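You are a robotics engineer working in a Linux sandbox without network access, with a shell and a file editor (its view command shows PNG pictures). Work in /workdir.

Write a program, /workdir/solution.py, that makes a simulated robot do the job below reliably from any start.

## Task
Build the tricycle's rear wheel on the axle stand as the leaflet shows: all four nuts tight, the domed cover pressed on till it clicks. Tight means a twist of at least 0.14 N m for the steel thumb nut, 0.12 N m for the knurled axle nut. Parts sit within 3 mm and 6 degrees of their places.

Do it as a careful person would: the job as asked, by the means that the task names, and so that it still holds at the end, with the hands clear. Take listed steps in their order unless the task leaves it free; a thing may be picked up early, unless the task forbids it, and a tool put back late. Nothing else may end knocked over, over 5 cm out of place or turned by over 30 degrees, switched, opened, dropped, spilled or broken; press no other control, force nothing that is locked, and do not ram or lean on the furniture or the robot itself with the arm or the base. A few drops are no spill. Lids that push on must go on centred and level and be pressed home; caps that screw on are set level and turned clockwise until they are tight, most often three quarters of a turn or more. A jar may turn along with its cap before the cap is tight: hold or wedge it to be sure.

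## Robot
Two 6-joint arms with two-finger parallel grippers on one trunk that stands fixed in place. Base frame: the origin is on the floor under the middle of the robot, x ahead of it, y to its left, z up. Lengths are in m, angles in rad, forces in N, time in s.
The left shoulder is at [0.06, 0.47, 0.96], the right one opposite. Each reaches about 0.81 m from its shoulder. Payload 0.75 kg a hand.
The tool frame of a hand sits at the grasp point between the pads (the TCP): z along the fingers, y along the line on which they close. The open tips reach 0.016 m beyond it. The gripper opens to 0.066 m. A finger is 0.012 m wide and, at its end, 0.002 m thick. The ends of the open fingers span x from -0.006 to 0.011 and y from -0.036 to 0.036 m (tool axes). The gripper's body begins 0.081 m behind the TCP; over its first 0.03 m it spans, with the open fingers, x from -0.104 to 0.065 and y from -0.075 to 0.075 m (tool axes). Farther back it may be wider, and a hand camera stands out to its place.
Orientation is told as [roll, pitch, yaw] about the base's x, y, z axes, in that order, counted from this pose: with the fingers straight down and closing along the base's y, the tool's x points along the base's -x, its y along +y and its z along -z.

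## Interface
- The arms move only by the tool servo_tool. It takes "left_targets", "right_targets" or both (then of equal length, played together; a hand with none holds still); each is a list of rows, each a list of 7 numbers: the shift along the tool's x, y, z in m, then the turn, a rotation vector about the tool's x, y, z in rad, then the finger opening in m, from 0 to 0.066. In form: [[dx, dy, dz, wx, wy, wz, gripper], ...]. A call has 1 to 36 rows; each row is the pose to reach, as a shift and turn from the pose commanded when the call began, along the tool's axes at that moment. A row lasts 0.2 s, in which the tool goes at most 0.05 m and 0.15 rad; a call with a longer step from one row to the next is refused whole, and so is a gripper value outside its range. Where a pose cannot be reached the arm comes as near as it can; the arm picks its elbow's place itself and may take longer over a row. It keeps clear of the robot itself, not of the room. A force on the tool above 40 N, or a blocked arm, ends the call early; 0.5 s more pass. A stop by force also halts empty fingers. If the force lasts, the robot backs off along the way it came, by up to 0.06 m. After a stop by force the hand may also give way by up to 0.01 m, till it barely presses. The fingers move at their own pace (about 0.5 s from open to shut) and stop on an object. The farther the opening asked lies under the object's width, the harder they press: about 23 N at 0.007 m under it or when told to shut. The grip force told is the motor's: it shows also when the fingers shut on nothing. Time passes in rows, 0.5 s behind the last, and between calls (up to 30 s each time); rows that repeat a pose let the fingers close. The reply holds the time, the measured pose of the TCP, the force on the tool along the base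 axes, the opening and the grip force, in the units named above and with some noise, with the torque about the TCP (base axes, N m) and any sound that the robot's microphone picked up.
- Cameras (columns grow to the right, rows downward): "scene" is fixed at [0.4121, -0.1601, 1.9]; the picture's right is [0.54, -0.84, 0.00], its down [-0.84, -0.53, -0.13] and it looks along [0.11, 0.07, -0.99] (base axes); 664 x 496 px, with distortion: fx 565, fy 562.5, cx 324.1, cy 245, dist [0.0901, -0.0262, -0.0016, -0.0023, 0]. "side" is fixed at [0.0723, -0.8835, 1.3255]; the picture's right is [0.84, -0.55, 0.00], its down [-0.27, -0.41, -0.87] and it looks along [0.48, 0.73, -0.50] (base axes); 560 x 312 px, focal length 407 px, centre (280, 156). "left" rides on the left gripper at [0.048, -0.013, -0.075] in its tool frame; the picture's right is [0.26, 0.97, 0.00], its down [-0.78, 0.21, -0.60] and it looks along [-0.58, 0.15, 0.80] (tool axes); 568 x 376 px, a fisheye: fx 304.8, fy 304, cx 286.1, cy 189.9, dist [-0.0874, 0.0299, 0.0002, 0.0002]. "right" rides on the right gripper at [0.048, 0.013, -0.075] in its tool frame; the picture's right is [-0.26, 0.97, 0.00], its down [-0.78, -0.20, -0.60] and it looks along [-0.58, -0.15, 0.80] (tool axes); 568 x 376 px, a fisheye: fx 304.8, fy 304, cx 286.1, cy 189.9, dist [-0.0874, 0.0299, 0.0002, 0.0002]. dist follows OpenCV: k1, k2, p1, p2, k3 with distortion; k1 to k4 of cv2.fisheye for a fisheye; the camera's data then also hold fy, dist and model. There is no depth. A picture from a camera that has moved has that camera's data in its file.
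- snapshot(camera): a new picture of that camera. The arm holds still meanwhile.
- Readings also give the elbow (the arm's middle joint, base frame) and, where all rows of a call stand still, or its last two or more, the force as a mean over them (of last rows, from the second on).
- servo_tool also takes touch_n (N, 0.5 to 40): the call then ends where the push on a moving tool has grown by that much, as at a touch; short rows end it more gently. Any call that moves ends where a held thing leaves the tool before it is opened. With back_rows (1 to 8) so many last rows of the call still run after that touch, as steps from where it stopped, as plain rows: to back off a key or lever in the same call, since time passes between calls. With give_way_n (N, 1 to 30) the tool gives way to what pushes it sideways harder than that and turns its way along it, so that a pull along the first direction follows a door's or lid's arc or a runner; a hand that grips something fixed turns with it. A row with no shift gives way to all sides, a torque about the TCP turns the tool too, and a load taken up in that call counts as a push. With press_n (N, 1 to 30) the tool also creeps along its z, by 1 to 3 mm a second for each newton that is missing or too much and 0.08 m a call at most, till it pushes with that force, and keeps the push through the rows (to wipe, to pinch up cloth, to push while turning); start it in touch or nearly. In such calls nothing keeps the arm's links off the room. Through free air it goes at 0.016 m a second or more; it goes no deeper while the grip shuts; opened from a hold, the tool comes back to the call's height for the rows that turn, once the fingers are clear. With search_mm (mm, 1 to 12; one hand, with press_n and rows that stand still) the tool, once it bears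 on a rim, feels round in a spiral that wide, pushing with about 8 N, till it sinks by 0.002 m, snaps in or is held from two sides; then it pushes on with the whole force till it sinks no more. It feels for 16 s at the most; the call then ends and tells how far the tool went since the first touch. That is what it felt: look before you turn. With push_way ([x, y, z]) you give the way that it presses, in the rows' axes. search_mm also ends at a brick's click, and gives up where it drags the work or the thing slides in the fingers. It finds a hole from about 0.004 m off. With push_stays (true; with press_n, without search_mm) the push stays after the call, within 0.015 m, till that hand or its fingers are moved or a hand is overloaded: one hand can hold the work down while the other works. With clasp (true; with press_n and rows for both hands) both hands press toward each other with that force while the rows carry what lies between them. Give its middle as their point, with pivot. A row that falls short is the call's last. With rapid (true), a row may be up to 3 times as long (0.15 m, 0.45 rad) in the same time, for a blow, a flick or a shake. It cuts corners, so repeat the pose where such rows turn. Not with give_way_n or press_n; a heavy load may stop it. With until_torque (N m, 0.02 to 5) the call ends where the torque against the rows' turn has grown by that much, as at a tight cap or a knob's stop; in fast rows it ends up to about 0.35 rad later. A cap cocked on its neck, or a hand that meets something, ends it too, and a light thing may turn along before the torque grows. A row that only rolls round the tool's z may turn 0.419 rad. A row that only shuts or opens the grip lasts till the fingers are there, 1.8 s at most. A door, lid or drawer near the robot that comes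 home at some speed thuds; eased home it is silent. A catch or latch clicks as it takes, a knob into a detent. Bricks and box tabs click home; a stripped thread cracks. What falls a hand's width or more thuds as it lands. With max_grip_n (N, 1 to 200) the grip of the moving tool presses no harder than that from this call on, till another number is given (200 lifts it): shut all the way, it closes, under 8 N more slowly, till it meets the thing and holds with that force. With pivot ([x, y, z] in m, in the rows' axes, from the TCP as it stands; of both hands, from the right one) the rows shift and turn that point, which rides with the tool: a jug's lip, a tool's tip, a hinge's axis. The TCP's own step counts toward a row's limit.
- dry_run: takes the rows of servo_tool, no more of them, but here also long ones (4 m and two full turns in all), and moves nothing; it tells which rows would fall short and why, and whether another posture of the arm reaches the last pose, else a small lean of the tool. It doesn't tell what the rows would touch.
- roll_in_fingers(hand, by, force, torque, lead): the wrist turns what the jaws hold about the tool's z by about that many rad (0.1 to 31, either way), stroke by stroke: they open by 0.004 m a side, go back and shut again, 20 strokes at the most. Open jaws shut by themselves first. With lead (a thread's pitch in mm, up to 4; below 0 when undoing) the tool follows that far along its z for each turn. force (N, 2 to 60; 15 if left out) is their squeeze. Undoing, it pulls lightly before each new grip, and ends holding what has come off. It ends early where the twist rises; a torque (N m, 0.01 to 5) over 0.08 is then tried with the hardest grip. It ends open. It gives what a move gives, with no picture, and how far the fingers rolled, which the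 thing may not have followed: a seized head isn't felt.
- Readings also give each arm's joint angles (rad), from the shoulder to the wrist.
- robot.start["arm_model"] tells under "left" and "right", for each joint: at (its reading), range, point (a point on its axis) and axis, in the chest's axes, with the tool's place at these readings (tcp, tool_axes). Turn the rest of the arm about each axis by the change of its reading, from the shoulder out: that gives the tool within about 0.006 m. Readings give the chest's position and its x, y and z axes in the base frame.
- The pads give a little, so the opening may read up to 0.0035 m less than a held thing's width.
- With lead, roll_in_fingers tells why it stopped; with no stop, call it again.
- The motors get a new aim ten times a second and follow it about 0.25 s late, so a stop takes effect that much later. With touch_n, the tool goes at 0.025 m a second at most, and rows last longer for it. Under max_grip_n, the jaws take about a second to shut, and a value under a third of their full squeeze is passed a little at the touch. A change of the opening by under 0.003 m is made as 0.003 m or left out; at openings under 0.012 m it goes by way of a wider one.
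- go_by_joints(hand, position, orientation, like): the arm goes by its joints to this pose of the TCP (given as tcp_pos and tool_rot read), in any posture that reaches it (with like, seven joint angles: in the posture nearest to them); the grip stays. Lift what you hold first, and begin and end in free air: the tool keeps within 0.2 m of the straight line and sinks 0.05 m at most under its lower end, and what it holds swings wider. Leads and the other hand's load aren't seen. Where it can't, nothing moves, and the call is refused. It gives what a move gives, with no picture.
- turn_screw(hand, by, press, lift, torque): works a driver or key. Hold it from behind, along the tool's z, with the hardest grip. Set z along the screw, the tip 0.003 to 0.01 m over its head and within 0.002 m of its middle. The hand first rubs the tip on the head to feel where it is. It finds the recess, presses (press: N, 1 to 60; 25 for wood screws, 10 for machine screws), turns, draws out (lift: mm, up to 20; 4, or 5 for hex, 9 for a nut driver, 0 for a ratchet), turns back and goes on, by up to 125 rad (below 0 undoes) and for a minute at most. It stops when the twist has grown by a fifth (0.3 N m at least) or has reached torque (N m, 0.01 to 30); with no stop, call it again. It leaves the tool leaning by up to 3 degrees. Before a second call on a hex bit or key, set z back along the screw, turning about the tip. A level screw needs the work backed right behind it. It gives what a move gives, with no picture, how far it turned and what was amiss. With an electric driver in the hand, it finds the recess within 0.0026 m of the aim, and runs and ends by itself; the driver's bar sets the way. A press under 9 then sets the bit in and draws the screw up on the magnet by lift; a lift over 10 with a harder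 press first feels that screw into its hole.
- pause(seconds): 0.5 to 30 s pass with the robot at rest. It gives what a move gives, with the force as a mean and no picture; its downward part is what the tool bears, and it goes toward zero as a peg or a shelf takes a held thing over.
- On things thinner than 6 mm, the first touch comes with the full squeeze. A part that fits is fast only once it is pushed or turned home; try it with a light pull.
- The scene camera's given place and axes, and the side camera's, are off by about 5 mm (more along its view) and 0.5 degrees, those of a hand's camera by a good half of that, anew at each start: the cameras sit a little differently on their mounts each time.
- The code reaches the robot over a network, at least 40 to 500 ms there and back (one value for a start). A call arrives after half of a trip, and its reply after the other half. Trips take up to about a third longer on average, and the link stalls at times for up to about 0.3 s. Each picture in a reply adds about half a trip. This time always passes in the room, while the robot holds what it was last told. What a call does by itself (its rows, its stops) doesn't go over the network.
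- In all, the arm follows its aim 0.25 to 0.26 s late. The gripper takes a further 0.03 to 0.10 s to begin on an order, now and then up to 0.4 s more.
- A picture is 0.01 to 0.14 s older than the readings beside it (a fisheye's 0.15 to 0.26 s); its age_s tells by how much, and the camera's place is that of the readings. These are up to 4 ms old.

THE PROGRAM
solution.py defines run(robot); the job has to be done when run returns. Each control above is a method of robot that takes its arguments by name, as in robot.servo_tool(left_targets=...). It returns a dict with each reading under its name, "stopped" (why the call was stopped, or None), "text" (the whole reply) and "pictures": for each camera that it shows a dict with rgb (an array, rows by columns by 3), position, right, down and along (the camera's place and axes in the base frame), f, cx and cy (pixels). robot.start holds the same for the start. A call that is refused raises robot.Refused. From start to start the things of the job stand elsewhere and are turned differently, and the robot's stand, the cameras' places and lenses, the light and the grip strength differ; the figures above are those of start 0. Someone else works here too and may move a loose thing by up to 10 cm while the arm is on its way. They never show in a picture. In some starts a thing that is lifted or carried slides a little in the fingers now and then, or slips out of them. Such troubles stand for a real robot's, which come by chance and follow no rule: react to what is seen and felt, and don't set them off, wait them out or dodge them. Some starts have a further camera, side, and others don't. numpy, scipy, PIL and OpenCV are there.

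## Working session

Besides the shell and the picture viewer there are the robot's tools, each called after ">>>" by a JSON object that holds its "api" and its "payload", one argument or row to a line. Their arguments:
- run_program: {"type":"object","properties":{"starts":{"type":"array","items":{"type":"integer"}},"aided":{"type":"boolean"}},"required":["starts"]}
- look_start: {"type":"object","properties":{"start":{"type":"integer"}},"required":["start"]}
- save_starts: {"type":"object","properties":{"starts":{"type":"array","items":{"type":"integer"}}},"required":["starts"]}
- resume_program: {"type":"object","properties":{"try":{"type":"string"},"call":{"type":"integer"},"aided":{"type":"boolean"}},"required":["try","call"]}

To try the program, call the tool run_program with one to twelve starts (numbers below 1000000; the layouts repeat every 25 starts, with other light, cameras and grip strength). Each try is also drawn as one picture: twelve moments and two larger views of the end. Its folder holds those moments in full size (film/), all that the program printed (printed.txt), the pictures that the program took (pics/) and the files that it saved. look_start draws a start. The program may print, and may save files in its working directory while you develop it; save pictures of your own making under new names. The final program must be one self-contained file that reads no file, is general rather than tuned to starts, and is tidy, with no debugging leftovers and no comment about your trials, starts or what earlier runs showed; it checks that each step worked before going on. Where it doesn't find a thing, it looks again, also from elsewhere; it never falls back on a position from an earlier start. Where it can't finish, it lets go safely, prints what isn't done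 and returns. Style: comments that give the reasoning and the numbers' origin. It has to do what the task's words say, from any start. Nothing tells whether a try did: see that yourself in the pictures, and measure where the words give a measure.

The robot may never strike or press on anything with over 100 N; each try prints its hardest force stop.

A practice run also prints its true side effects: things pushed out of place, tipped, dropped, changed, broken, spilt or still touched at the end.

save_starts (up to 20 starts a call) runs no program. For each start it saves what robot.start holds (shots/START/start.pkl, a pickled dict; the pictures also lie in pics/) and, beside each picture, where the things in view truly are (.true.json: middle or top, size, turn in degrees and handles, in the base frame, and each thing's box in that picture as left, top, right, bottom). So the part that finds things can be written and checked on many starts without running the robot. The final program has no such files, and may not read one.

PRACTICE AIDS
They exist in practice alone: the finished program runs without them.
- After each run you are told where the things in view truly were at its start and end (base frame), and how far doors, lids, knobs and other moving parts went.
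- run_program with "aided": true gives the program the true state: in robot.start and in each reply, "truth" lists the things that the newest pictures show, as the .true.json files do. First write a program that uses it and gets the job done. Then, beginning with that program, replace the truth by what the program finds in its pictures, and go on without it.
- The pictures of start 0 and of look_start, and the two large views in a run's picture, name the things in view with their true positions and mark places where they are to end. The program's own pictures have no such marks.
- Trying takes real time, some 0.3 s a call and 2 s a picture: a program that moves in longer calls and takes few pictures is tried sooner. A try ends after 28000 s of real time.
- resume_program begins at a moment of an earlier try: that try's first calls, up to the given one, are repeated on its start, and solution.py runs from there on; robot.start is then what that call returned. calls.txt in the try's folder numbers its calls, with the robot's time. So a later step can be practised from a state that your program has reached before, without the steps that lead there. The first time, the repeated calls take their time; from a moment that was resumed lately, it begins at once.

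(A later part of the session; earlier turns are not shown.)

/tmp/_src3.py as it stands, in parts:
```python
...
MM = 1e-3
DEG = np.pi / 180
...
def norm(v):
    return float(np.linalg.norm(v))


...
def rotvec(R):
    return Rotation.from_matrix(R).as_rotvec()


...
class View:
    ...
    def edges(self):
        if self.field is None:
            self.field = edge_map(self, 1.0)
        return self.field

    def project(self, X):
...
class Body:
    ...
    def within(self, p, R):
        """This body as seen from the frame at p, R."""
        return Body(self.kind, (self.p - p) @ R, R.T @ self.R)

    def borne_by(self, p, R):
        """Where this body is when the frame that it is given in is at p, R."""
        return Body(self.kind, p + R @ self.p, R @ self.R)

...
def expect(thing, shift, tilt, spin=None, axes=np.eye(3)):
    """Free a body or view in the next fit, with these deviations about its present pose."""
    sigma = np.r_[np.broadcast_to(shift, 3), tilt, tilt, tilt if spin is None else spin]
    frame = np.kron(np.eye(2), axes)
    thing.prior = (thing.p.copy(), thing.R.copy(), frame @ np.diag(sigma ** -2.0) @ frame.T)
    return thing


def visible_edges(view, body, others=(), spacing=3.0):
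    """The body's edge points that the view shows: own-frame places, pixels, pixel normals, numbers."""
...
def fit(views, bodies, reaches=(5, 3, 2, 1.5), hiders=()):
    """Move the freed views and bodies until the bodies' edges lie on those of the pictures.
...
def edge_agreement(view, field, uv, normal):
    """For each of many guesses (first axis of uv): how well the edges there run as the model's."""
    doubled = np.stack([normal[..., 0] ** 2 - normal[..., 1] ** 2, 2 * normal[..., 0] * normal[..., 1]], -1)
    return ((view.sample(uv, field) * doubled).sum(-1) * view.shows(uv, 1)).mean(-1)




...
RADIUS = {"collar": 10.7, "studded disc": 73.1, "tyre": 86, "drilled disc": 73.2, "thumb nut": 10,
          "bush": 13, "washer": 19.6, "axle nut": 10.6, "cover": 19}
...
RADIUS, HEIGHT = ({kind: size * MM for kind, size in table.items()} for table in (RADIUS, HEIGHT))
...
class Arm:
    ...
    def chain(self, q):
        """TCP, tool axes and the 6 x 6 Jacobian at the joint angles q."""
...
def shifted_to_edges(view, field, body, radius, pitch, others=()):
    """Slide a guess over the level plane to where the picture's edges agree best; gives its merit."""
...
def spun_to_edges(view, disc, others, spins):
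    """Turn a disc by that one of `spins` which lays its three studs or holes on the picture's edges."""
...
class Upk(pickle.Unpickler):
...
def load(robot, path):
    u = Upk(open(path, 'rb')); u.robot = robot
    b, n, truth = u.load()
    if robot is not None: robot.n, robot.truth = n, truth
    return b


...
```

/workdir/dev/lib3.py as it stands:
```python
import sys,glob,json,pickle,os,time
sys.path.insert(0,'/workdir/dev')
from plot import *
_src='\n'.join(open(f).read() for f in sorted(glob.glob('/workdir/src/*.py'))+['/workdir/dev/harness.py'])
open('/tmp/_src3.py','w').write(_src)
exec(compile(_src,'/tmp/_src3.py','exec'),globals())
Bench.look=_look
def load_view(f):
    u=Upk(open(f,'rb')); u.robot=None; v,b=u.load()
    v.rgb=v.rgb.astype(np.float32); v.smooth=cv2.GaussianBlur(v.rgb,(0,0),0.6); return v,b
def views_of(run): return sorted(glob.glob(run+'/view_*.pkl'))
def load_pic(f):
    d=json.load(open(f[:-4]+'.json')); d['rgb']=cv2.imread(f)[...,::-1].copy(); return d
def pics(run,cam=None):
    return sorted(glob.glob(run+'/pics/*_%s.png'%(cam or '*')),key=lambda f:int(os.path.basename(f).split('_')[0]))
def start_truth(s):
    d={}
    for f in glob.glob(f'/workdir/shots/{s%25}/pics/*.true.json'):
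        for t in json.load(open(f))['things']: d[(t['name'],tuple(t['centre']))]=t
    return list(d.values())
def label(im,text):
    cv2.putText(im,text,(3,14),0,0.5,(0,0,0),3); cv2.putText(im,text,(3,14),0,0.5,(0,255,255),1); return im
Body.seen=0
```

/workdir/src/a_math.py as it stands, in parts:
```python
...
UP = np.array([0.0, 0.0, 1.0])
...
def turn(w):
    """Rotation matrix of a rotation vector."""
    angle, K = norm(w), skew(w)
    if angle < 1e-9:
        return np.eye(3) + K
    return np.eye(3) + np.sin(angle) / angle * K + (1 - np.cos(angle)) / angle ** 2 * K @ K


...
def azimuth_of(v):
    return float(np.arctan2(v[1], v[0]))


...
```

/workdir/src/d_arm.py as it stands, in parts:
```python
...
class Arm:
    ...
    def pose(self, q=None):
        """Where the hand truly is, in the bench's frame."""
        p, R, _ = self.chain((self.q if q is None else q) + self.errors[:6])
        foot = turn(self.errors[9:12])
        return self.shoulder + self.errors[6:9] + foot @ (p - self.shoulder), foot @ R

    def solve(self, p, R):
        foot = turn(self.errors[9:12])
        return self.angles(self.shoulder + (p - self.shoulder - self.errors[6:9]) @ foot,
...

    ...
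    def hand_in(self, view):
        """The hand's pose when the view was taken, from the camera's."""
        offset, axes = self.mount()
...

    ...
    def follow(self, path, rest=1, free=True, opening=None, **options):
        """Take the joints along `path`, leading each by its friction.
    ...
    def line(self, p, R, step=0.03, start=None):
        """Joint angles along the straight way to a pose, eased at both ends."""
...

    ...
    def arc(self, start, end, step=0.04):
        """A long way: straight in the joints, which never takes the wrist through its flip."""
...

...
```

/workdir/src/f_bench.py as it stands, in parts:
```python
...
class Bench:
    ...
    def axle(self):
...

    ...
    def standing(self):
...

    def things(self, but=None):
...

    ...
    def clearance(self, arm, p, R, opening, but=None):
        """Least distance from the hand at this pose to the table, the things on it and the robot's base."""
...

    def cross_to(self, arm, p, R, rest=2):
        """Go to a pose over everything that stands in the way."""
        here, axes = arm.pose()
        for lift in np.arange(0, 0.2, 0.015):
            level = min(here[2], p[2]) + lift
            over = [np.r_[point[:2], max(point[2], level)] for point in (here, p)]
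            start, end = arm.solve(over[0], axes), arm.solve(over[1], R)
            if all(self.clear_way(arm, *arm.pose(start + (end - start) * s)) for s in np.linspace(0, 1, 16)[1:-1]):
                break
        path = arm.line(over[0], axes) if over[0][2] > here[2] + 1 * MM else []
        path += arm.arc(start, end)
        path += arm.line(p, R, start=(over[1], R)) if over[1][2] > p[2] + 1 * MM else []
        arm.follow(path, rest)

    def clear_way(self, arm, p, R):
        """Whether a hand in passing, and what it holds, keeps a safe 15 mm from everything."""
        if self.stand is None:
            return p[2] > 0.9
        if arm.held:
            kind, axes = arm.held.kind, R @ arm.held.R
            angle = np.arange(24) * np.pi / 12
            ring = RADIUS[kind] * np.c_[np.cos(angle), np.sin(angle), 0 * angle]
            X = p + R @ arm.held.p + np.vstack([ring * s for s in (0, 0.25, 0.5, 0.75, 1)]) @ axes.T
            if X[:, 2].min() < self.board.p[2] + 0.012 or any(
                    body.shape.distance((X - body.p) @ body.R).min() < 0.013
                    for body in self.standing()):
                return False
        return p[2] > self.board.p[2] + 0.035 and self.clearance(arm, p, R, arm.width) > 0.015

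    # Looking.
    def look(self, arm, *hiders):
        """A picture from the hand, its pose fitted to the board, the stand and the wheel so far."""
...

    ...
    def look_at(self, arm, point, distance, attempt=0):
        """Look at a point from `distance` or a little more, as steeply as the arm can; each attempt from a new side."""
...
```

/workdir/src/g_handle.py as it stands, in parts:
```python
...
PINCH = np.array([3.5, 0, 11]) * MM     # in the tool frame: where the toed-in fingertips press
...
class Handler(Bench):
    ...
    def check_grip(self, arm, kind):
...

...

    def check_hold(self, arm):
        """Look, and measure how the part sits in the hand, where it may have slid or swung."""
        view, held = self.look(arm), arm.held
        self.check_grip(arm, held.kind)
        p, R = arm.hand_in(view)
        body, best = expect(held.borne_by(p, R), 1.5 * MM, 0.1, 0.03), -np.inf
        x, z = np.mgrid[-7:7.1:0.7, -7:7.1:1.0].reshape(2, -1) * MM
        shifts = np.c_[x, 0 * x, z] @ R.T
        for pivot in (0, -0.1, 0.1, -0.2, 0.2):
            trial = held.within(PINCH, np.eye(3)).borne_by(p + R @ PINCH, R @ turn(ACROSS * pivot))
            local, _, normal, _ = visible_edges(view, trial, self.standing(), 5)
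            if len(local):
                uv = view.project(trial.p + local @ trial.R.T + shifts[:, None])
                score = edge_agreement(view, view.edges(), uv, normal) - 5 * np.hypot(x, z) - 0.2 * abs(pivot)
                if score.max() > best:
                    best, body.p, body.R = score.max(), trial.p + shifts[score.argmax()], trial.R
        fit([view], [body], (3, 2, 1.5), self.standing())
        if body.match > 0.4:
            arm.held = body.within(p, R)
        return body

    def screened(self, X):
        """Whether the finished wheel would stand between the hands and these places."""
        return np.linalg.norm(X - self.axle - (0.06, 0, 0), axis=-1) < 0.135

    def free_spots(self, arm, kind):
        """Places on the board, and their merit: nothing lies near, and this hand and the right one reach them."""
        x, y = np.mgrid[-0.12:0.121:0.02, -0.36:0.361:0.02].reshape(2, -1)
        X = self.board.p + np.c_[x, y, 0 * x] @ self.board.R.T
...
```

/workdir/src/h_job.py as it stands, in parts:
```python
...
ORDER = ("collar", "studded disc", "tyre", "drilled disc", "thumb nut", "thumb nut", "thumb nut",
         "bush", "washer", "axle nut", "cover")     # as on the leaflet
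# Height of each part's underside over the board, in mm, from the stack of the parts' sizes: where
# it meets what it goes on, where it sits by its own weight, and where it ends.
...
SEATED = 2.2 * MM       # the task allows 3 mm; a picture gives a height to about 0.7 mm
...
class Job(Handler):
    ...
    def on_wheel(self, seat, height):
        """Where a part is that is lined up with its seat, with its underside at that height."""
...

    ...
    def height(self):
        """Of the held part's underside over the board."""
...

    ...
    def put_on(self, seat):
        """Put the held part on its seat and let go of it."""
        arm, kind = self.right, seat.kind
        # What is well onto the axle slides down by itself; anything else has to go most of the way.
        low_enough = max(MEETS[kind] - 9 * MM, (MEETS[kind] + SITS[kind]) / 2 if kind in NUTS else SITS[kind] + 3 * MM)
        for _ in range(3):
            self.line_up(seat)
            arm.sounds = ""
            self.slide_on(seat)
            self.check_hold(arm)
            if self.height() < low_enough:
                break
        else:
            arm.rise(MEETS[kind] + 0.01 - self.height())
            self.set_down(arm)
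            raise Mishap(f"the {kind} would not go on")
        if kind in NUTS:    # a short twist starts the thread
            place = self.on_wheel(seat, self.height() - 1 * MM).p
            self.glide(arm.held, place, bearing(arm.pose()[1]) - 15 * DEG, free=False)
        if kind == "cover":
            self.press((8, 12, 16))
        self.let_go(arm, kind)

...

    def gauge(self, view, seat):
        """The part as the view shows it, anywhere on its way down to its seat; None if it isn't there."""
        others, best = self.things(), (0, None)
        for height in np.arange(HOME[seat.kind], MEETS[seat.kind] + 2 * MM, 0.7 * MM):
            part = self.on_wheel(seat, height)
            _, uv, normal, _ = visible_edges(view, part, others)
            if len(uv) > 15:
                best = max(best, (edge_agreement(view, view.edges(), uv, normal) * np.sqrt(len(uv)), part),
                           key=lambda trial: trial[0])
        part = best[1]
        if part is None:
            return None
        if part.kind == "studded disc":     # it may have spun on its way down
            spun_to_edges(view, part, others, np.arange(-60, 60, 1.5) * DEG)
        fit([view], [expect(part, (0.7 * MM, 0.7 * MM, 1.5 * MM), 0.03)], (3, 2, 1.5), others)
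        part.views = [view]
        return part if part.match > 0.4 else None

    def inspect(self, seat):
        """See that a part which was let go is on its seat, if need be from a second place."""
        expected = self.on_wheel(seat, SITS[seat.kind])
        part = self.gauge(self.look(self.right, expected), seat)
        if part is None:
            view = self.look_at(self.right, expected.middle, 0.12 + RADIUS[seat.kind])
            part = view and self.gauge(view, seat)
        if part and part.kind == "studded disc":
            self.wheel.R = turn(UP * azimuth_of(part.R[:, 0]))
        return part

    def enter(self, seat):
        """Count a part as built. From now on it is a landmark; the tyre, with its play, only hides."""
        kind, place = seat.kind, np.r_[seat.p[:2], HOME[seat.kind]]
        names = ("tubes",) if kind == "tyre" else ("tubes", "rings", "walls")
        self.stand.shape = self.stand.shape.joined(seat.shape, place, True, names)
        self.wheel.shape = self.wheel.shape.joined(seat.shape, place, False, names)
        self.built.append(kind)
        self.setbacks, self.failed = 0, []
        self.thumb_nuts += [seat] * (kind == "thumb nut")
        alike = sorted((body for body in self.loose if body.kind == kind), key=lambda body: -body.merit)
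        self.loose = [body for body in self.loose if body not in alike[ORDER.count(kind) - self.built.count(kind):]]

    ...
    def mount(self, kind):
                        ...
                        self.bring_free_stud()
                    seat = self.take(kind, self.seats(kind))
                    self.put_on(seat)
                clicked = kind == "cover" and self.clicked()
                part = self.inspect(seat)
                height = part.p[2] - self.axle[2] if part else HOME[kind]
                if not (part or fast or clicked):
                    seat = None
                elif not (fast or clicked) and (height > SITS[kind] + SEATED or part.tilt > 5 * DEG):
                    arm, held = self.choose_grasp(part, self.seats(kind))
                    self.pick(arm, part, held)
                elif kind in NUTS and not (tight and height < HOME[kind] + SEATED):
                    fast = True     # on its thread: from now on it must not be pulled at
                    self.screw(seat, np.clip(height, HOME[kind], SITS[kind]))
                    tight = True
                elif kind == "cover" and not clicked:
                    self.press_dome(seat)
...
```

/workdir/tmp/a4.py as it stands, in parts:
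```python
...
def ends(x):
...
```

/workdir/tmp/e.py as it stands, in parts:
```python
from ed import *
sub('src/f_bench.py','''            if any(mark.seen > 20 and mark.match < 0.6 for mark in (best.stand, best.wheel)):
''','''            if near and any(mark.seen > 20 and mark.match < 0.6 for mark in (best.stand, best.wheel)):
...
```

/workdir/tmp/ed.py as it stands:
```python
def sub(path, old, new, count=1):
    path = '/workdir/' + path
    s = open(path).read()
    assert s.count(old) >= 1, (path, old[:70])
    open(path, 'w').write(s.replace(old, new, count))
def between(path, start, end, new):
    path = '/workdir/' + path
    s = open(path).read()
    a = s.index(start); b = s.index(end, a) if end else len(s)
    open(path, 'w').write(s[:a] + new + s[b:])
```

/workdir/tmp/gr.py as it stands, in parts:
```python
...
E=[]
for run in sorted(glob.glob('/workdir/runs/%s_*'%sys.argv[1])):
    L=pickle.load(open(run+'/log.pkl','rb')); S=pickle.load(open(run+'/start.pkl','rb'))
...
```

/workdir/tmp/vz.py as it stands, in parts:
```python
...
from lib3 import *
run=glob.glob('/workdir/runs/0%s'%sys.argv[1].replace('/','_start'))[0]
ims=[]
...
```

```bash
cd /workdir; cat > tmp/inn.py <<'E'
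import sys; sys.path.insert(0,'/workdir/dev')
from lib3 import *
np.set_printoptions(precision=1)
if len(sys.argv)>2:
  run=glob.glob('/workdir/runs/0%s'%sys.argv[1].replace('/','_start'))[0]
  for f in views_of(run):
    n=int(f[-7:-4])
    if int(sys.argv[2])<=n<=int(sys.argv[3]):
        u=Upk(open(f,'rb')); u.robot=None; v,b=u.load()
        print(n,v.placed,'m %.2f'%v.match,(v.p-v.assumed[0][0])/MM,rotvec(v.R@v.assumed[0][1].T)/DEG,'q',v.q/DEG)
else:
  A=[]
  for run in sorted(glob.glob('/workdir/runs/%s'%sys.argv[1])):
    for f in views_of(run):
        u=Upk(open(f,'rb')); u.robot=None; v,b=u.load()
        if v.placed and len(b.built)>0 and np.allclose(b.right.q,v.q):
            d=(v.p-v.assumed[0][0])/MM; A.append(d)
            if norm(d)>3: print(run[-2:],f[-7:-4],len(b.built),'m %.2f'%v.match,d,rotvec(v.R@v.assumed[0][1].T)/DEG,'q',v.q/DEG)
  print(len(A),np.percentile(np.abs(A),(50,90,99),axis=0))
E
python3 tmp/inn.py 39/73 680 800; python3 tmp/inn.py '039_*' | tail -50
```

```text
680 True m 0.78 [0.2 0.1 0.1] [-0. -0. -0.] q [  31.5   45.7   82.4   13.8   53.8 -143.7]
682 True m 0.64 [-1.6  1.3 -0.3] [ 0.2 -0.2 -0.1] q [30.7 70.2 21.7  5.8 60.2 -0.9]
687 True m 0.69 [-0.6 -0.1 -0. ] [-0.  -0.1 -0. ] q [30.2 71.1 21.4  6.7 60.3 -1.5]
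693 True m 0.66 [-0.1  0.   0.1] [-0. -0. -0.] q [30.4 70.9 23.4  6.  58.8 -1.2]
697 True m 0.68 [-0.3 -0.2 -0.1] [-0. -0. -0.] q [30.  72.9 18.7  7.5 61.8 -1.6]
700 True m 0.68 [-0.1  0.   0.2] [ 0. -0. -0.] q [30.1 73.3 19.3  7.1 60.7 -1.9]
705 True m 0.73 [-0.1 -0.3 -0.3] [ 0.  -0.  -0.1] q [32.3 76.7  6.7 -1.1 69.4 17. ]
707 True m 0.74 [1.  2.  4.9] [ 0.2 -0.6  0.1] q [ 20.8  74.9  18.4  44.2  65.4 -60.7]
722 False m 0.00 [0. 0. 0.] [0. 0. 0.] q [ 20.8  75.3  22.9  45.   61.9 -63.8]
733 False m 0.00 [0. 0. 0.] [0. 0. 0.] q [ 20.8  74.9  23.6  45.7  61.7 -63.9]
744 False m 0.00 [0. 0. 0.] [0. 0. 0.] q [ 20.8  75.6  22.4  45.4  62.2 -63.8]
755 False m 0.00 [0. 0. 0.] [0. 0. 0.] q [ 20.8  74.6  24.3  45.4  61.1 -64.3]
778 True m 0.61 [-0.4 -5.4 -4.6] [-0.   0.8  0.2] q [ 21.8  68.7  30.6  43.5  57.4 -58.4]
780 True m 0.37 [-0.4  0.1  0. ] [ 0.1 -0.2 -0.2] q [45.8 66.  39.7 -0.8 61.1 20.9]
782 True m 0.54 [-0.5  0.8 -0. ] [ 0.1 -0.   0.1] q [ 39.4  61.7  55.8  33.3  35.6 -44.5]
788 True m 0.47 [ 0.1  0.1 -0.2] [ 0. -0. -0.] q [ 39.5  61.9  56.   32.5  35.5 -43.9]
790 True m 0.66 [0.1 0.1 0.2] [ 0.  -0.   0.1] q [32.  63.5 36.9  0.  45.9 11. ]
794 True m 0.63 [-0.1  0.   0. ] [-0.  -0.   0.1] q [32.3 63.8 37.3 -1.1 45.1 12.5]
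796 True m 0.63 [0.  0.1 0.1] [-0. -0.  0.] q [32.3 63.8 38.1 -1.2 44.3 12.5]
799 True m 0.64 [-0.2  0.  -0.1] [-0. -0.  0.] q [32.3 64.6 39.7 -1.4 41.4 12.5]
53 187 3 m 0.82 [ 0.4 -0.  -3.1] [-0.5  0.4 -0.1] q [34.8 62.8 39.5 -7.7 41.3  5.5]
57 162 3 m 0.62 [ 3.5  3.2 -2.6] [ 0.6  0.2 -0.6] q [ 35.1  63.7  43.1  18.1  39.6 -33.2]
58 577 6 m 0.40 [16.5  8.6 -3.1] [ 0.7 -2.   0.2] q [39.5 63.1 36.8 -7.9 67.4 10. ]
58 668 7 m 0.34 [-17.7  -2.9   7.6] [-1.8  0.5  1.8] q [57.7 64.1 40.1 -9.6 64.  16.5]
58 685 7 m 0.45 [ 9.2 -1.1 -3.4] [0.4 0.4 0.4] q [ 40.3  59.6  45.6 -12.   41.4  10.5]
58 737 8 m 0.35 [-7.3 -5.7  3.3] [-0.3 -0.  -0.2] q [ 57.8  68.6  45.9 -13.6  26.7  11.3]
58 739 8 m 0.54 [ 2.4  1.1 -1.6] [ 0.2 -0.   0.2] q [ 45.1  58.   52.1 -34.2  36.2  41.8]
58 744 8 m 0.59 [ 3.7 -1.  -2.5] [ 0.5  0.2 -0.2] q [ 49.1  64.6  39.9 -42.9  55.9  66.6]
63 583 6 m 0.40 [-1.6 -1.4  2.7] [-0.9  0.4 -0.8] q [  11.3   61.9   64.1   69.2   62.3 -117.1]
63 588 6 m 0.52 [ 1.7 -0.9 -3.9] [ 1.1 -0.7  0.6] q [  14.1   50.9   78.5   81.5   48.2 -119.1]
65 196 4 m 0.53 [-1.4 -0.3 -3.1] [ 0.8 -1.3 -0.2] q [31.1 64.6 41.9 -4.3 44.9 -0. ]
65 211 4 m 0.61 [ 2.  -2.1  1.4] [-0.5  0.  -0.6] q [ 41.2  62.5  41.6 -35.2  54.8  59.4]
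65 620 8 m 0.54 [ 1.7 -1.3  2.1] [-0.1  0.4  0.1] q [50.1 65.7 42.7 -8.7 58.8 17.3]
73 170 3 m 0.62 [-5.4  1.  -0.8] [-0.1 -0.4  0.2] q [ 3.3 34.2 86.5  3.7 68.   6.3]
73 638 8 m 0.58 [-1.9  2.1  5. ] [-0.1  0.5 -0.1] q [ 61.8  72.6  37.1 -36.2  57.8  85.3]
73 651 8 m 0.48 [ 0.4 -2.8 -3.3] [-0.4 -0.4  0.6] q [50.5 67.8 44.6  1.9 33.6  7.6]
73 671 9 m 0.49 [ 1.4 -3.   0.1] [0.1 0.2 0.1] q [33.1 50.8 71.5  4.3 67.1 13.9]
73 707 9 m 0.74 [1.  2.  4.9] [ 0.2 -0.6  0.1] q [ 20.8  74.9  18.4  44.2  65.4 -60.7]
73 778 9 m 0.61 [-0.4 -5.4 -4.6] [-0.   0.8  0.2] q [ 21.8  68.7  30.6  43.5  57.4 -58.4]
79 503 7 m 0.49 [-13.9 -19.7   2.6] [-1.9  2.5 -0.3] q [25.3 45.3 61.9  0.6 81.7  3.3]
79 505 7 m 0.41 [ 9.9  2.7 -5.1] [ 2.3 -2.5  0.3] q [39.3 19.7 88.5  1.9 77.2  7.4]
79 509 7 m 0.70 [-0.4 11.1 -2. ] [ 1.1 -0.4  0.3] q [-19.1   4.7 107.3  -1.4  77.8  -7.3]
79 517 7 m 0.43 [-14.  -12.3  -4.1] [-1.8  1.2 -0.4] q [32.8 51.8 58.4  5.4 76.9 38.6]
79 519 7 m 0.46 [ 7.4 19.7  7. ] [ 1.6 -0.3  0.5] q [55.  59.2 48.6  2.2 78.9 10.9]
79 523 7 m 0.34 [ 7.4 -1.  -2.6] [-0.1 -0.2 -0.1] q [21.  18.1 90.9 -0.3 79.5  2. ]
79 533 7 m 0.39 [ -6.5 -13.5  11.5] [-1.6  2.2 -2. ] q [33.2 51.2 54.3  0.6 83.6  5.9]
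79 539 7 m 0.40 [11.8  0.7 -5.7] [ 1.7 -1.2  1.9] q [39.9 18.9 91.1  1.  76.1  6.5]
79 543 7 m 0.70 [-1.6  4.  -2.4] [0.5 0.1 0.1] q [-21.1   3.9 109.1  -2.3  75.5  -9. ]
79 551 7 m 0.33 [-9.1 -5.   3.8] [-0.7  1.7 -2.2] q [33.9 50.8 55.4  1.3 82.1  6.8]
79 553 7 m 0.34 [-2.4 15.4 -3.6] [ 0.9 -1.   2.5] q [55.2 57.4 55.8  1.9 73.5 10.2]
79 558 7 m 0.36 [ 0.5 -2.2 -2.2] [-0.2 -0.5 -1. ] q [41.1 36.1 64.8  1.6 86.7  8.6]
79 560 7 m 0.38 [ 6.5 -4.9 -2.5] [ 1.3 -0.4  0.6] q [21.  17.9 91.3  0.3 78.7  0.9]
79 570 7 m 0.60 [ 1.  -7.8 -5.3] [-0.4  0.7  0.2] q [34.  52.2 53.1  0.2 84.2  7.2]
79 572 7 m 0.43 [-4.7 14.   7.6] [-0.2 -0.1  1. ] q [55.9 56.2 55.2  1.2 77.1 13.9]
79 574 7 m 0.43 [ -0.6 -10.6 -14.6] [-2.2  1.2 -0.6] q [26.5 59.3 41.2 -1.2 76.4  6.3]
79 578 7 m 0.40 [ 5.8 -2.4  5.5] [ 2.7 -1.5 -1. ] q [ 31.1   4.8 104.9   1.7  76.8   5.4]
79 590 7 m 0.55 [-0.4  0.2 -3.1] [-0.   0.1 -0. ] q [34.7 51.8 52.8  0.3 84.4  8.1]
79 592 7 m 0.40 [-6.  12.4  5.2] [-1.7 -0.1  2.4] q [55.3 55.8 55.9  1.4 77.2 12.8]
79 594 7 m 0.47 [  4.6 -11.6 -10.9] [ 1.  -0.  -2.4] q [28.9 58.4 41.8 -0.2 76.   7.5]
79 600 7 m 0.69 [2.6 5.7 8.2] [-0.3 -0.3  0.1] q [ 12.5   2.1 108.3  -0.9  77.7   0.1]
79 614 7 m 0.59 [4.6 2.2 1.2] [ 0.4 -0.1  0.3] q [42.2 36.5 63.8  1.  88.3  9.3]
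79 707 7 m 0.52 [8.6 1.6 3.7] [0.2 1.2 0.3] q [41.7 34.7 66.3  1.1 87.5  9.1]
79 729 7 m 0.47 [-4.9 -2.  -3. ] [ 0.1 -0.8 -0.3] q [ 31.    2.8 110.1  -0.4  74.7   5.6]
86 598 8 m 0.62 [-1.   0.2  3.2] [0.2 0.  0.5] q [49.5 73.6 26.7 -4.5 67.9 15.1]
1456 [[0.2 0.2 0.2]
 [0.6 0.6 0.7]
 [5.9 5.2 4.3]]
```

```bash
cd /workdir; cat > tmp/inn2.py <<'E'
import sys; sys.path.insert(0,'/workdir/dev')
from lib3 import *
np.set_printoptions(precision=1)
A=[]
for run in sorted(glob.glob('/workdir/runs/039_*')):
    if run[-2:] in ('79','58'): continue
    L=pickle.load(open(run+'/log.pkl','rb'))
    for f in views_of(run):
        u=Upk(open(f,'rb')); u.robot=None; v,b=u.load(); n=int(f[-7:-4])
        if v.placed and len(b.built)>0 and np.allclose(b.right.q,v.q):
            r=L[n-2]['rep']
            if 'right_tcp_pos' not in r: continue
            d=(v.p-v.assumed[0][0])/MM; mv=(b.right.chain(v.q)[0]-r['right_tcp_pos'])/MM
            A.append((norm(d),norm(mv)))
            if norm(d)>3 or norm(mv)>0.8: print(run[-2:],n,len(b.built),'m %.2f'%v.match,'innov',d,'moved',mv,'elbow %.0f'%(v.q[2]/DEG),'rows',len(L[n-2]['kw'].get('right_targets',[])),'F',r['right_ft_force'])
A=np.array(A); print(np.percentile(A,(50,90,99),axis=0))
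E
python3 tmp/inn2.py | tail -40; python3 - <<'E'
import pickle
L=pickle.load(open('/workdir/runs/039_start73/log.pkl','rb'))
print(L[705]['rep']['text'][-900:]); print(L[706]['rep']['text'])
import numpy as np
np.set_printoptions(precision=3,suppress=True); print(np.array(L[705]['kw']['right_targets']))
E
```

```text
71 184 4 m 0.62 innov [-0.6 -0.6  0.8] moved [-0.6 -0.5 -0.1] elbow 113 rows 15 F [3.7, 1.9, -1.7]
71 260 4 m 0.56 innov [ 0.3 -0.  -0.4] moved [-0.3  0.6  0.7] elbow 38 rows 8 F [-7.9, -3.9, 1.0]
71 510 6 m 0.62 innov [-0.2  0.1  0.4] moved [-0.3  0.7 -0.6] elbow 38 rows 8 F [-6.8, -3.9, 0.7]
71 635 9 m 0.88 innov [ 0.9 -0.  -0.2] moved [-1.3  0.3 -0.1] elbow 56 rows 24 F [2.8, 3.6, -2.1]
71 641 9 m 0.92 innov [-0.1  0.1 -0.1] moved [-0.9  0.4  0. ] elbow 56 rows 7 F [0.1, -0.2, -1.9]
73 168 2 m 0.61 innov [-0.1 -0.3 -0.7] moved [0.4 0.6 0.7] elbow 24 rows 7 F [0.5, 0.9, -2.3]
73 170 3 m 0.62 innov [-5.4  1.  -0.8] moved [ 0.5 -0.   0.4] elbow 86 rows 12 F [4.8, -0.1, -1.3]
73 172 3 m 0.67 innov [-0.1 -0.4  0.3] moved [ 1.2  0.5 -0.1] elbow 89 rows 19 F [1.5, 0.5, 1.2]
73 179 3 m 0.81 innov [-0.   0.  -0.1] moved [1.  0.3 0.1] elbow 89 rows 7 F [3.5, 1.4, -4.4]
73 206 4 m 0.67 innov [0.3 0.2 0.3] moved [-0.1 -0.9 -0.1] elbow 98 rows 7 F [0.3, -0.1, -2.9]
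73 234 4 m 0.57 innov [ 0.1 -0.1  0.6] moved [-0.2 -0.8 -0.1] elbow 55 rows 7 F [0.8, 0.1, -2.6]
73 236 4 m 0.60 innov [-0.1  0.1  0.2] moved [ 0.1 -1.   0.1] elbow 33 rows 8 F [-9.1, -3.6, -0.2]
73 249 4 m 0.56 innov [ 0.1 -0.  -0. ] moved [ 0.3 -0.9  0.1] elbow 34 rows 8 F [-9.3, -3.7, 0.0]
73 260 4 m 0.54 innov [ 0.1  0.1 -0.3] moved [ 0.4 -0.8  0.2] elbow 31 rows 8 F [-8.7, -3.1, 0.6]
73 283 4 m 0.55 innov [ 0.   0.1 -0.1] moved [ 0.1 -0.9  0. ] elbow 33 rows 8 F [-9.1, -3.5, 1.2]
73 328 5 m 0.44 innov [ 0.2 -0.4 -0. ] moved [ 0.2 -0.9 -0.3] elbow 77 rows 7 F [-0.6, -1.0, -3.7]
73 364 5 m 0.62 innov [0.  0.5 0.3] moved [-0.  -0.8 -0.4] elbow 33 rows 19 F [1.5, 0.7, 2.3]
73 378 5 m 0.56 innov [0.1 0.5 0.1] moved [ 0.2 -1.   0. ] elbow 35 rows 8 F [-9.8, -3.4, 1.2]
73 389 5 m 0.57 innov [ 0.1 -0.1  0.3] moved [ 0.1 -0.8 -0.2] elbow 34 rows 8 F [-9.1, -2.6, 1.5]
73 400 5 m 0.56 innov [ 0.3  0.3 -0.2] moved [-0.3 -0.8 -0. ] elbow 35 rows 8 F [-8.3, -3.8, 0.6]
73 454 6 m 0.50 innov [-0.2  0.4  0. ] moved [ 0.  -1.1 -0.1] elbow 69 rows 15 F [5.8, 4.1, -2.5]
73 460 6 m 0.40 innov [-0.1 -0.3 -0.1] moved [ 0.4 -0.7 -0.1] elbow 69 rows 7 F [4.7, 2.4, -2.9]
73 638 8 m 0.58 innov [-1.9  2.1  5. ] moved [0.3 0.2 0.2] elbow 37 rows 16 F [-4.3, -8.0, 1.6]
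73 651 8 m 0.48 innov [ 0.4 -2.8 -3.3] moved [ 0.  -0.3 -0. ] elbow 45 rows 7 F [4.0, 5.1, -3.2]
73 671 9 m 0.49 innov [ 1.4 -3.   0.1] moved [0.3 0.3 0.2] elbow 72 rows 14 F [-0.4, 0.5, 1.5]
73 673 9 m 0.81 innov [0.4 0.6 0.9] moved [ 0.9 -1.2 -0.1] elbow 82 rows 28 F [3.1, 2.3, -1.8]
73 680 9 m 0.78 innov [0.2 0.1 0.1] moved [ 0.6 -1.1 -0.2] elbow 82 rows 7 F [0.0, -1.0, -3.2]
73 707 9 m 0.74 innov [1.  2.  4.9] moved [-0.1 -0.9 -1.5] elbow 18 rows 15 F [-8.9, -3.5, 0.8]
73 778 9 m 0.61 innov [-0.4 -5.4 -4.6] moved [ 0.  -0.7 -0.2] elbow 31 rows 7 F [-0.3, -0.5, -3.8]
86 164 2 m 0.77 innov [0.1 0.2 0.3] moved [-0.4 -0.8  0.2] elbow 37 rows 3 F [8.2, 4.4, -3.9]
86 598 8 m 0.62 innov [-1.   0.2  3.2] moved [ 0.3 -0.6 -0.8] elbow 27 rows 20 F [-6.1, -6.9, 1.1]
93 276 4 m 0.62 innov [-0.4  0.4  0.3] moved [ 0.4 -0.7 -0.3] elbow 59 rows 7 F [0.0, -0.3, -3.0]
93 640 7 m 0.65 innov [-0.2 -0.2 -0. ] moved [ 0.1 -0.8  0.1] elbow 78 rows 7 F [0.0, -1.4, -2.9]
93 773 9 m 0.69 innov [ 0.6 -0.8  0.7] moved [ 0.2 -0.8 -0.3] elbow 54 rows 28 F [0.7, -0.2, 0.9]
93 775 9 m 0.67 innov [ 0.2 -0.2  0.1] moved [ 0.5 -0.7 -0.3] elbow 54 rows 4 F [0.7, -0.5, 0.6]
93 777 9 m 0.67 innov [ 0.3 -0.1 -0.1] moved [ 0.2 -0.8 -0.3] elbow 55 rows 3 F [-1.2, -0.6, 1.3]
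93 780 9 m 0.66 innov [ 0.2 -0.2  0. ] moved [ 0.3 -0.7 -0.2] elbow 55 rows 18 F [-6.6, -1.0, 2.8]
[[0.4 0.4]
 [0.9 0.7]
 [3.2 1.2]]
t: 1298.8
left_tcp_pos: [0.2448, 0.3389, 0.968]
left_tool_rot: [-0.051, 0.018, -0.352]
left_ft_force: [0.5, 0.4, -0.8]
left_mean force: [-0.3, -0.39, 0.26]
left_torque: [0.02, -0.02, -0.01]
left_gripper_width: 0.049
left_gripper_force: 0.0
left_joint angles: [0.572, -0.386, 0.0, 2.272, 0.056, 1.262, 0.202]
left_elbow: [0.012, 0.501, 1.26]
right_tcp_pos: [0.6414, -0.1127, 0.8883]
right_tool_rot: [0.183, -0.815, 1.145]
right_ft_force: [-8.9, -3.5, 0.8]
right_mean force: [-0.18, 0.39, 1.56]
right_torque: [0.04, -0.03, 0.02]
right_gripper_width: 0.0315
right_gripper_force: 0.1
right_joint angles: [0.365, 1.11, 0.0, 0.517, 0.77, 1.14, -1.059]
right_elbow: [0.336, -0.365, 1.04]
right joints allow a turn about the tool's z of: [4.014, -1.92]
chest position: [0.0001, -0.0001, 0.9601]
chest axes: [[1.0, 0.0, 0.0], [0.0, 1.0, 0.0], [0.0, 0.0, 1.0]]
taken
[[-0.005  0.002 -0.009 -0.005 -0.005 -0.004  0.031]
 [-0.012  0.    -0.02  -0.034 -0.011 -0.04   0.031]
 [-0.009  0.001 -0.017 -0.102  0.009 -0.143  0.031]
 [-0.007  0.002 -0.016 -0.173  0.016 -0.241  0.031]
 [-0.005  0.002 -0.015 -0.245  0.01  -0.335  0.031]
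 [-0.004  0.002 -0.016 -0.316 -0.008 -0.425  0.031]
 [-0.005  0.002 -0.017 -0.384 -0.038 -0.511  0.031]
 [-0.006  0.001 -0.02  -0.447 -0.08  -0.592  0.031]
 [-0.008 -0.    -0.023 -0.505 -0.133 -0.668  0.031]
 [-0.011 -0.003 -0.028 -0.555 -0.196 -0.739  0.031]
 [-0.012 -0.004 -0.029 -0.573 -0.225 -0.767  0.031]
 [-0.013 -0.004 -0.03  -0.581 -0.239 -0.78   0.031]
 [ 0.004 -0.008 -0.    -0.588 -0.212 -0.767  0.031]
 [ 0.004 -0.008 -0.    -0.588 -0.212 -0.767  0.031]
 [ 0.004 -0.008 -0.    -0.588 -0.212 -0.767  0.031]]
```

```bash
cd /workdir/tmp; cat > e1.py <<'E'
from ed import *
# --- crossing
between('src/f_bench.py','    def cross_to(','    def clear_way(','''    def cross_to(self, arm, p, R, rest=2):
        """Go to a pose over everything that stands in the way."""
        here, axes = arm.pose()
        for lift in np.arange(0, 0.2, 0.015):
            level = min(here[2], p[2]) + lift
            over = [np.r_[point[:2], max(point[2], level)] for point in (here, p)]
            start, end = arm.solve(over[0], axes), arm.solve(over[1], R)
            if all(self.clear_way(arm, *arm.pose(q)) for q in arm.arc(start, end, 0.01)[1:-2]):
                break
        up, down = over[0][2] - here[2], over[1][2] - p[2]
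        path = arm.line(over[0], axes, min(up / 2.5, 0.03)) if up > 1 * MM else []
        path += arm.arc(start, end)
        # The way down ends gently, or the arm would still be sinking when a picture is taken.
        path += arm.line(p, R, min(down / 2.5, 0.025), (over[1], R)) if down > 1 * MM else []
        arm.follow(path, rest)

''')
sub('src/f_bench.py','''        return p[2] > self.board.p[2] + 0.035 and self.clearance(arm, p, R, arm.width) > 0.015
''','''        openings = (arm.width, max(arm.width, arm.opening))     # the fingers may open on the way
        return p[2] > self.board.p[2] + 0.035 and all(self.clearance(arm, p, R, width) > 0.018 for width in openings)
''')
sub('src/f_bench.py','keeps a safe 15 mm from everything','keeps a safe distance from everything')
# --- hold
between('src/g_handle.py','    def check_hold(','    def screened(','''    def check_hold(self, arm):
        """Look, and measure how the part sits in the hand, where it may have slid or swung."""
        view, held = self.look(arm), arm.held
        self.check_grip(arm, held.kind)
        p, R = arm.hand_in(view)
        x, z = np.mgrid[-7:7.1:0.7, -7:7.1:1.0].reshape(2, -1) * MM
        shifts, guesses = np.c_[x, 0 * x, z] @ R.T, []
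        rolls = np.arange(-3, 4) * 0.025 if held.kind == "tyre" else [0]    # it hangs out to one side
        for pivot, roll in itertools.product((0, -0.1, 0.1, -0.2, 0.2), rolls):
            trial = held.within(PINCH, np.eye(3)).borne_by(p + R @ PINCH, R @ turn(np.array([roll, pivot, 0])))
            local, _, normal, _ = visible_edges(view, trial, self.standing(), 5)
            if len(local):
                uv = view.project(trial.p + local @ trial.R.T + shifts[:, None])
                score = edge_agreement(view, view.edges(), uv, normal) - 5 * np.hypot(x, z) - 0.2 * abs(pivot)
                guesses.append((score.max(), trial.p + shifts[score.argmax()], trial.R))
        guesses.sort(key=lambda guess: -guess[0])
        trials = [expect(held.borne_by(p, R), 1.5 * MM, 0.1, 0.03) for _ in range(len(rolls) + 2)]
        for body, guess in zip(trials[1:], guesses):
            _, body.p, body.R = guess
        for body in trials:
            fit([view], [body], (3, 2, 1.5), self.standing())
        # Bright metal mirrors all sorts of edges, so a new pose has to fit better than the old one.
        body = max(trials, key=lambda body: body.match + 0.03 * (body is trials[0]))
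        if body.match > 0.4:
            arm.held = body.within(p, R)
        return body

''')
# --- gauge, inspect
between('src/h_job.py','    def gauge(','    def enter(','''    def gauge(self, view, seat):
        """The part as the view shows it, anywhere on its way down to its seat; None if it isn't there."""
        others = self.things()
        parts = [self.on_wheel(seat, height) for height in np.arange(HOME[seat.kind], MEETS[seat.kind] + 2 * MM, 0.7 * MM)]
        # Its play and the view's error add up to about 2 mm.
        parts.sort(key=lambda part: -shifted_to_edges(view, view.edges(), part, 2.1 * MM, 0.7 * MM, others))
        for part in parts[:4]:
            if part.kind == "studded disc":     # it may have spun on its way down
                spun_to_edges(view, part, others, np.arange(-60, 60, 1.5) * DEG)
            fit([view], [expect(part, (0.7 * MM, 0.7 * MM, 1.5 * MM), 0.03)], (3, 2, 1.5), others)
        part = max(parts[:4], key=evidence)
        part.views = [view]
        return part if part.seen > 15 and part.match > 0.4 and part.all_round > 0.25 else None

    def seated(self, part):
        return part.p[2] - self.axle[2] < SITS[part.kind] + SEATED and part.tilt < 5 * DEG

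    def inspect(self, seat):
        """See where a part is that was let go on its seat. Bad news is checked from two more places."""
        expected, parts = self.on_wheel(seat, SITS[seat.kind]), []
        for attempt in range(3):
            view = (self.look_at(self.right, expected.middle, 0.12 + RADIUS[seat.kind], 2 * attempt - 2) if attempt
                    else self.look(self.right, expected))
            parts += filter(None, [view and self.gauge(view, seat)])
            part = max(parts, key=lambda part: part.all_round + 0.2 * part.views[0].placed, default=None)
            if part and self.seated(part):
                break
        if part and part.kind == "studded disc":
            self.wheel.R = turn(UP * azimuth_of(part.R[:, 0]))
        return part

''')
sub('src/h_job.py','''                elif not (fast or clicked) and (height > SITS[kind] + SEATED or part.tilt > 5 * DEG):''','''                elif not (fast or clicked or self.seated(part)):''')
between('src/h_job.py',"# Height of each part's underside",'NUTS = ','''# Height of each part's underside over the board, in mm, from the stack of the parts' sizes: where it
# meets what it goes on, where it is far enough on to slide down by itself, where it then sits, where it ends.
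MEETS, GUIDED, SITS, HOME = (dict(zip(dict.fromkeys(ORDER), heights)) for heights in np.array([
    (92.8, 83.8, 24.3, 24.3), (92.8, 83.8, 36.3, 36.3), (48.5, 44.5, 39.4, 39.4), (67.7, 58.7, 50.3, 50.3),
    (64, 61.2, 58.3, 53.3), (92.8, 83.8, 58.3, 58.3), (92.8, 83.8, 76.3, 76.3), (92.8, 91, 89.3, 81.8),
    (95, 86.4, 83.4, 82.3)]).T * MM)
''')
between('src/h_job.py','        # What is well onto the axle slides','        for _ in range(3):\n            self.line_up','')
sub('src/h_job.py','self.height() < low_enough','self.height() < GUIDED[kind]')
E
python3 e1.py; cd ..; grep -n "def eased" -A5 src/d_arm.py; cat src/a_math.py | sed -n 1,74p
```

```text
320:def eased(n):
321-    """Shares of a way in about n steps; longer ways get short first and last steps against sway."""
322-    steps = np.ones(n) if n < 3 else np.r_[0.4, np.ones(n - 1), 0.4, 0.2]
323-    return np.cumsum(steps) / steps.sum()
import contextlib
import copy
import itertools

import cv2
import numpy as np
from scipy.ndimage import distance_transform_edt
from scipy.spatial.transform import Rotation

MM = 1e-3
DEG = np.pi / 180
UP = np.array([0.0, 0.0, 1.0])
FINGERS_DOWN = np.diag([-1.0, 1.0, -1.0])   # tool axes at roll = pitch = yaw = 0


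# ----------------------------------------------------------------- small maths

def norm(v):
    return float(np.linalg.norm(v))


def unit(v):
    return v / (np.linalg.norm(v, axis=-1, keepdims=True) + 1e-12)


def cross(a, b):
    return a[..., [1, 2, 0]] * b[..., [2, 0, 1]] - a[..., [2, 0, 1]] * b[..., [1, 2, 0]]


def skew(w):
    return np.array([[0, -w[2], w[1]], [w[2], 0, -w[0]], [-w[1], w[0], 0.0]])


def turn(w):
    """Rotation matrix of a rotation vector."""
    angle, K = norm(w), skew(w)
    if angle < 1e-9:
        return np.eye(3) + K
    return np.eye(3) + np.sin(angle) / angle * K + (1 - np.cos(angle)) / angle ** 2 * K @ K


def rotvec(R):
    return Rotation.from_matrix(R).as_rotvec()


def swing(a, b):
    """Smallest rotation that takes direction a to direction b."""
    axis = cross(a, b)
    if norm(axis) < 1e-9:
        axis = 1e-9 * cross(a, np.array([0.6, 0.8, 0.0]))
    return turn(axis / norm(axis) * np.arctan2(norm(axis), a @ b))


def wrap(angle, period=2 * np.pi):
    return (angle + period / 2) % period - period / 2


def heading(azimuth):
    return np.array([np.cos(azimuth), np.sin(azimuth), 0.0])


def azimuth_of(v):
    return float(np.arctan2(v[1], v[0]))


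def bearing(R):
    """The azimuth that a hand faces."""
    return azimuth_of(cross(R[:, 1], UP))


def leaning(azimuth, lean):
    """Tool axes with the fingers leant from straight down towards `azimuth`; they close level."""
    return turn(UP * azimuth) @ turn(np.array([0, -lean, 0.0])) @ FINGERS_DOWN
```

```bash
cd /workdir; ls; wc -l src/*.py; cat build.sh; cat exp/full.py
```

```text
build.sh
dev
exp
last.sh
old
pics
runs
shots
solution.py
src
start0
tmp
    74 src/a_math.py
   317 src/b_fit.py
    92 src/c_shapes.py
   323 src/d_arm.py
   165 src/e_find.py
   333 src/f_bench.py
   314 src/g_handle.py
   418 src/h_job.py
  2036 total
#!/bin/bash
# build.sh [experiment file]: with an experiment, the dev harness is appended
cd /workdir
if [ -n "$1" ]; then cat src/*.py dev/harness.py "$1" > solution.py; else cat src/*.py > solution.py; fi
python3 -c "import ast;ast.parse(open('solution.py').read())" && wc -l solution.py

class Enough(Exception): pass
T0 = time.time()
_take = Log.take
def take(s, rep):
    _take(s, rep)
    if time.time() - T0 > 105 * 60: raise Enough('real time is up')
Log.take = take
def t_rec(b):
    b.n_mis = getattr(b, "n_mis", 0) + 1
    if b.n_mis > 7: raise Enough('too many mishaps')
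trace(Job, 'recover', t_rec)
trace(Job, 'enter', after=lambda *a: print('   real %.0f min' % ((time.time() - T0) / 60)))

def go(robot):
    _run(robot)
```

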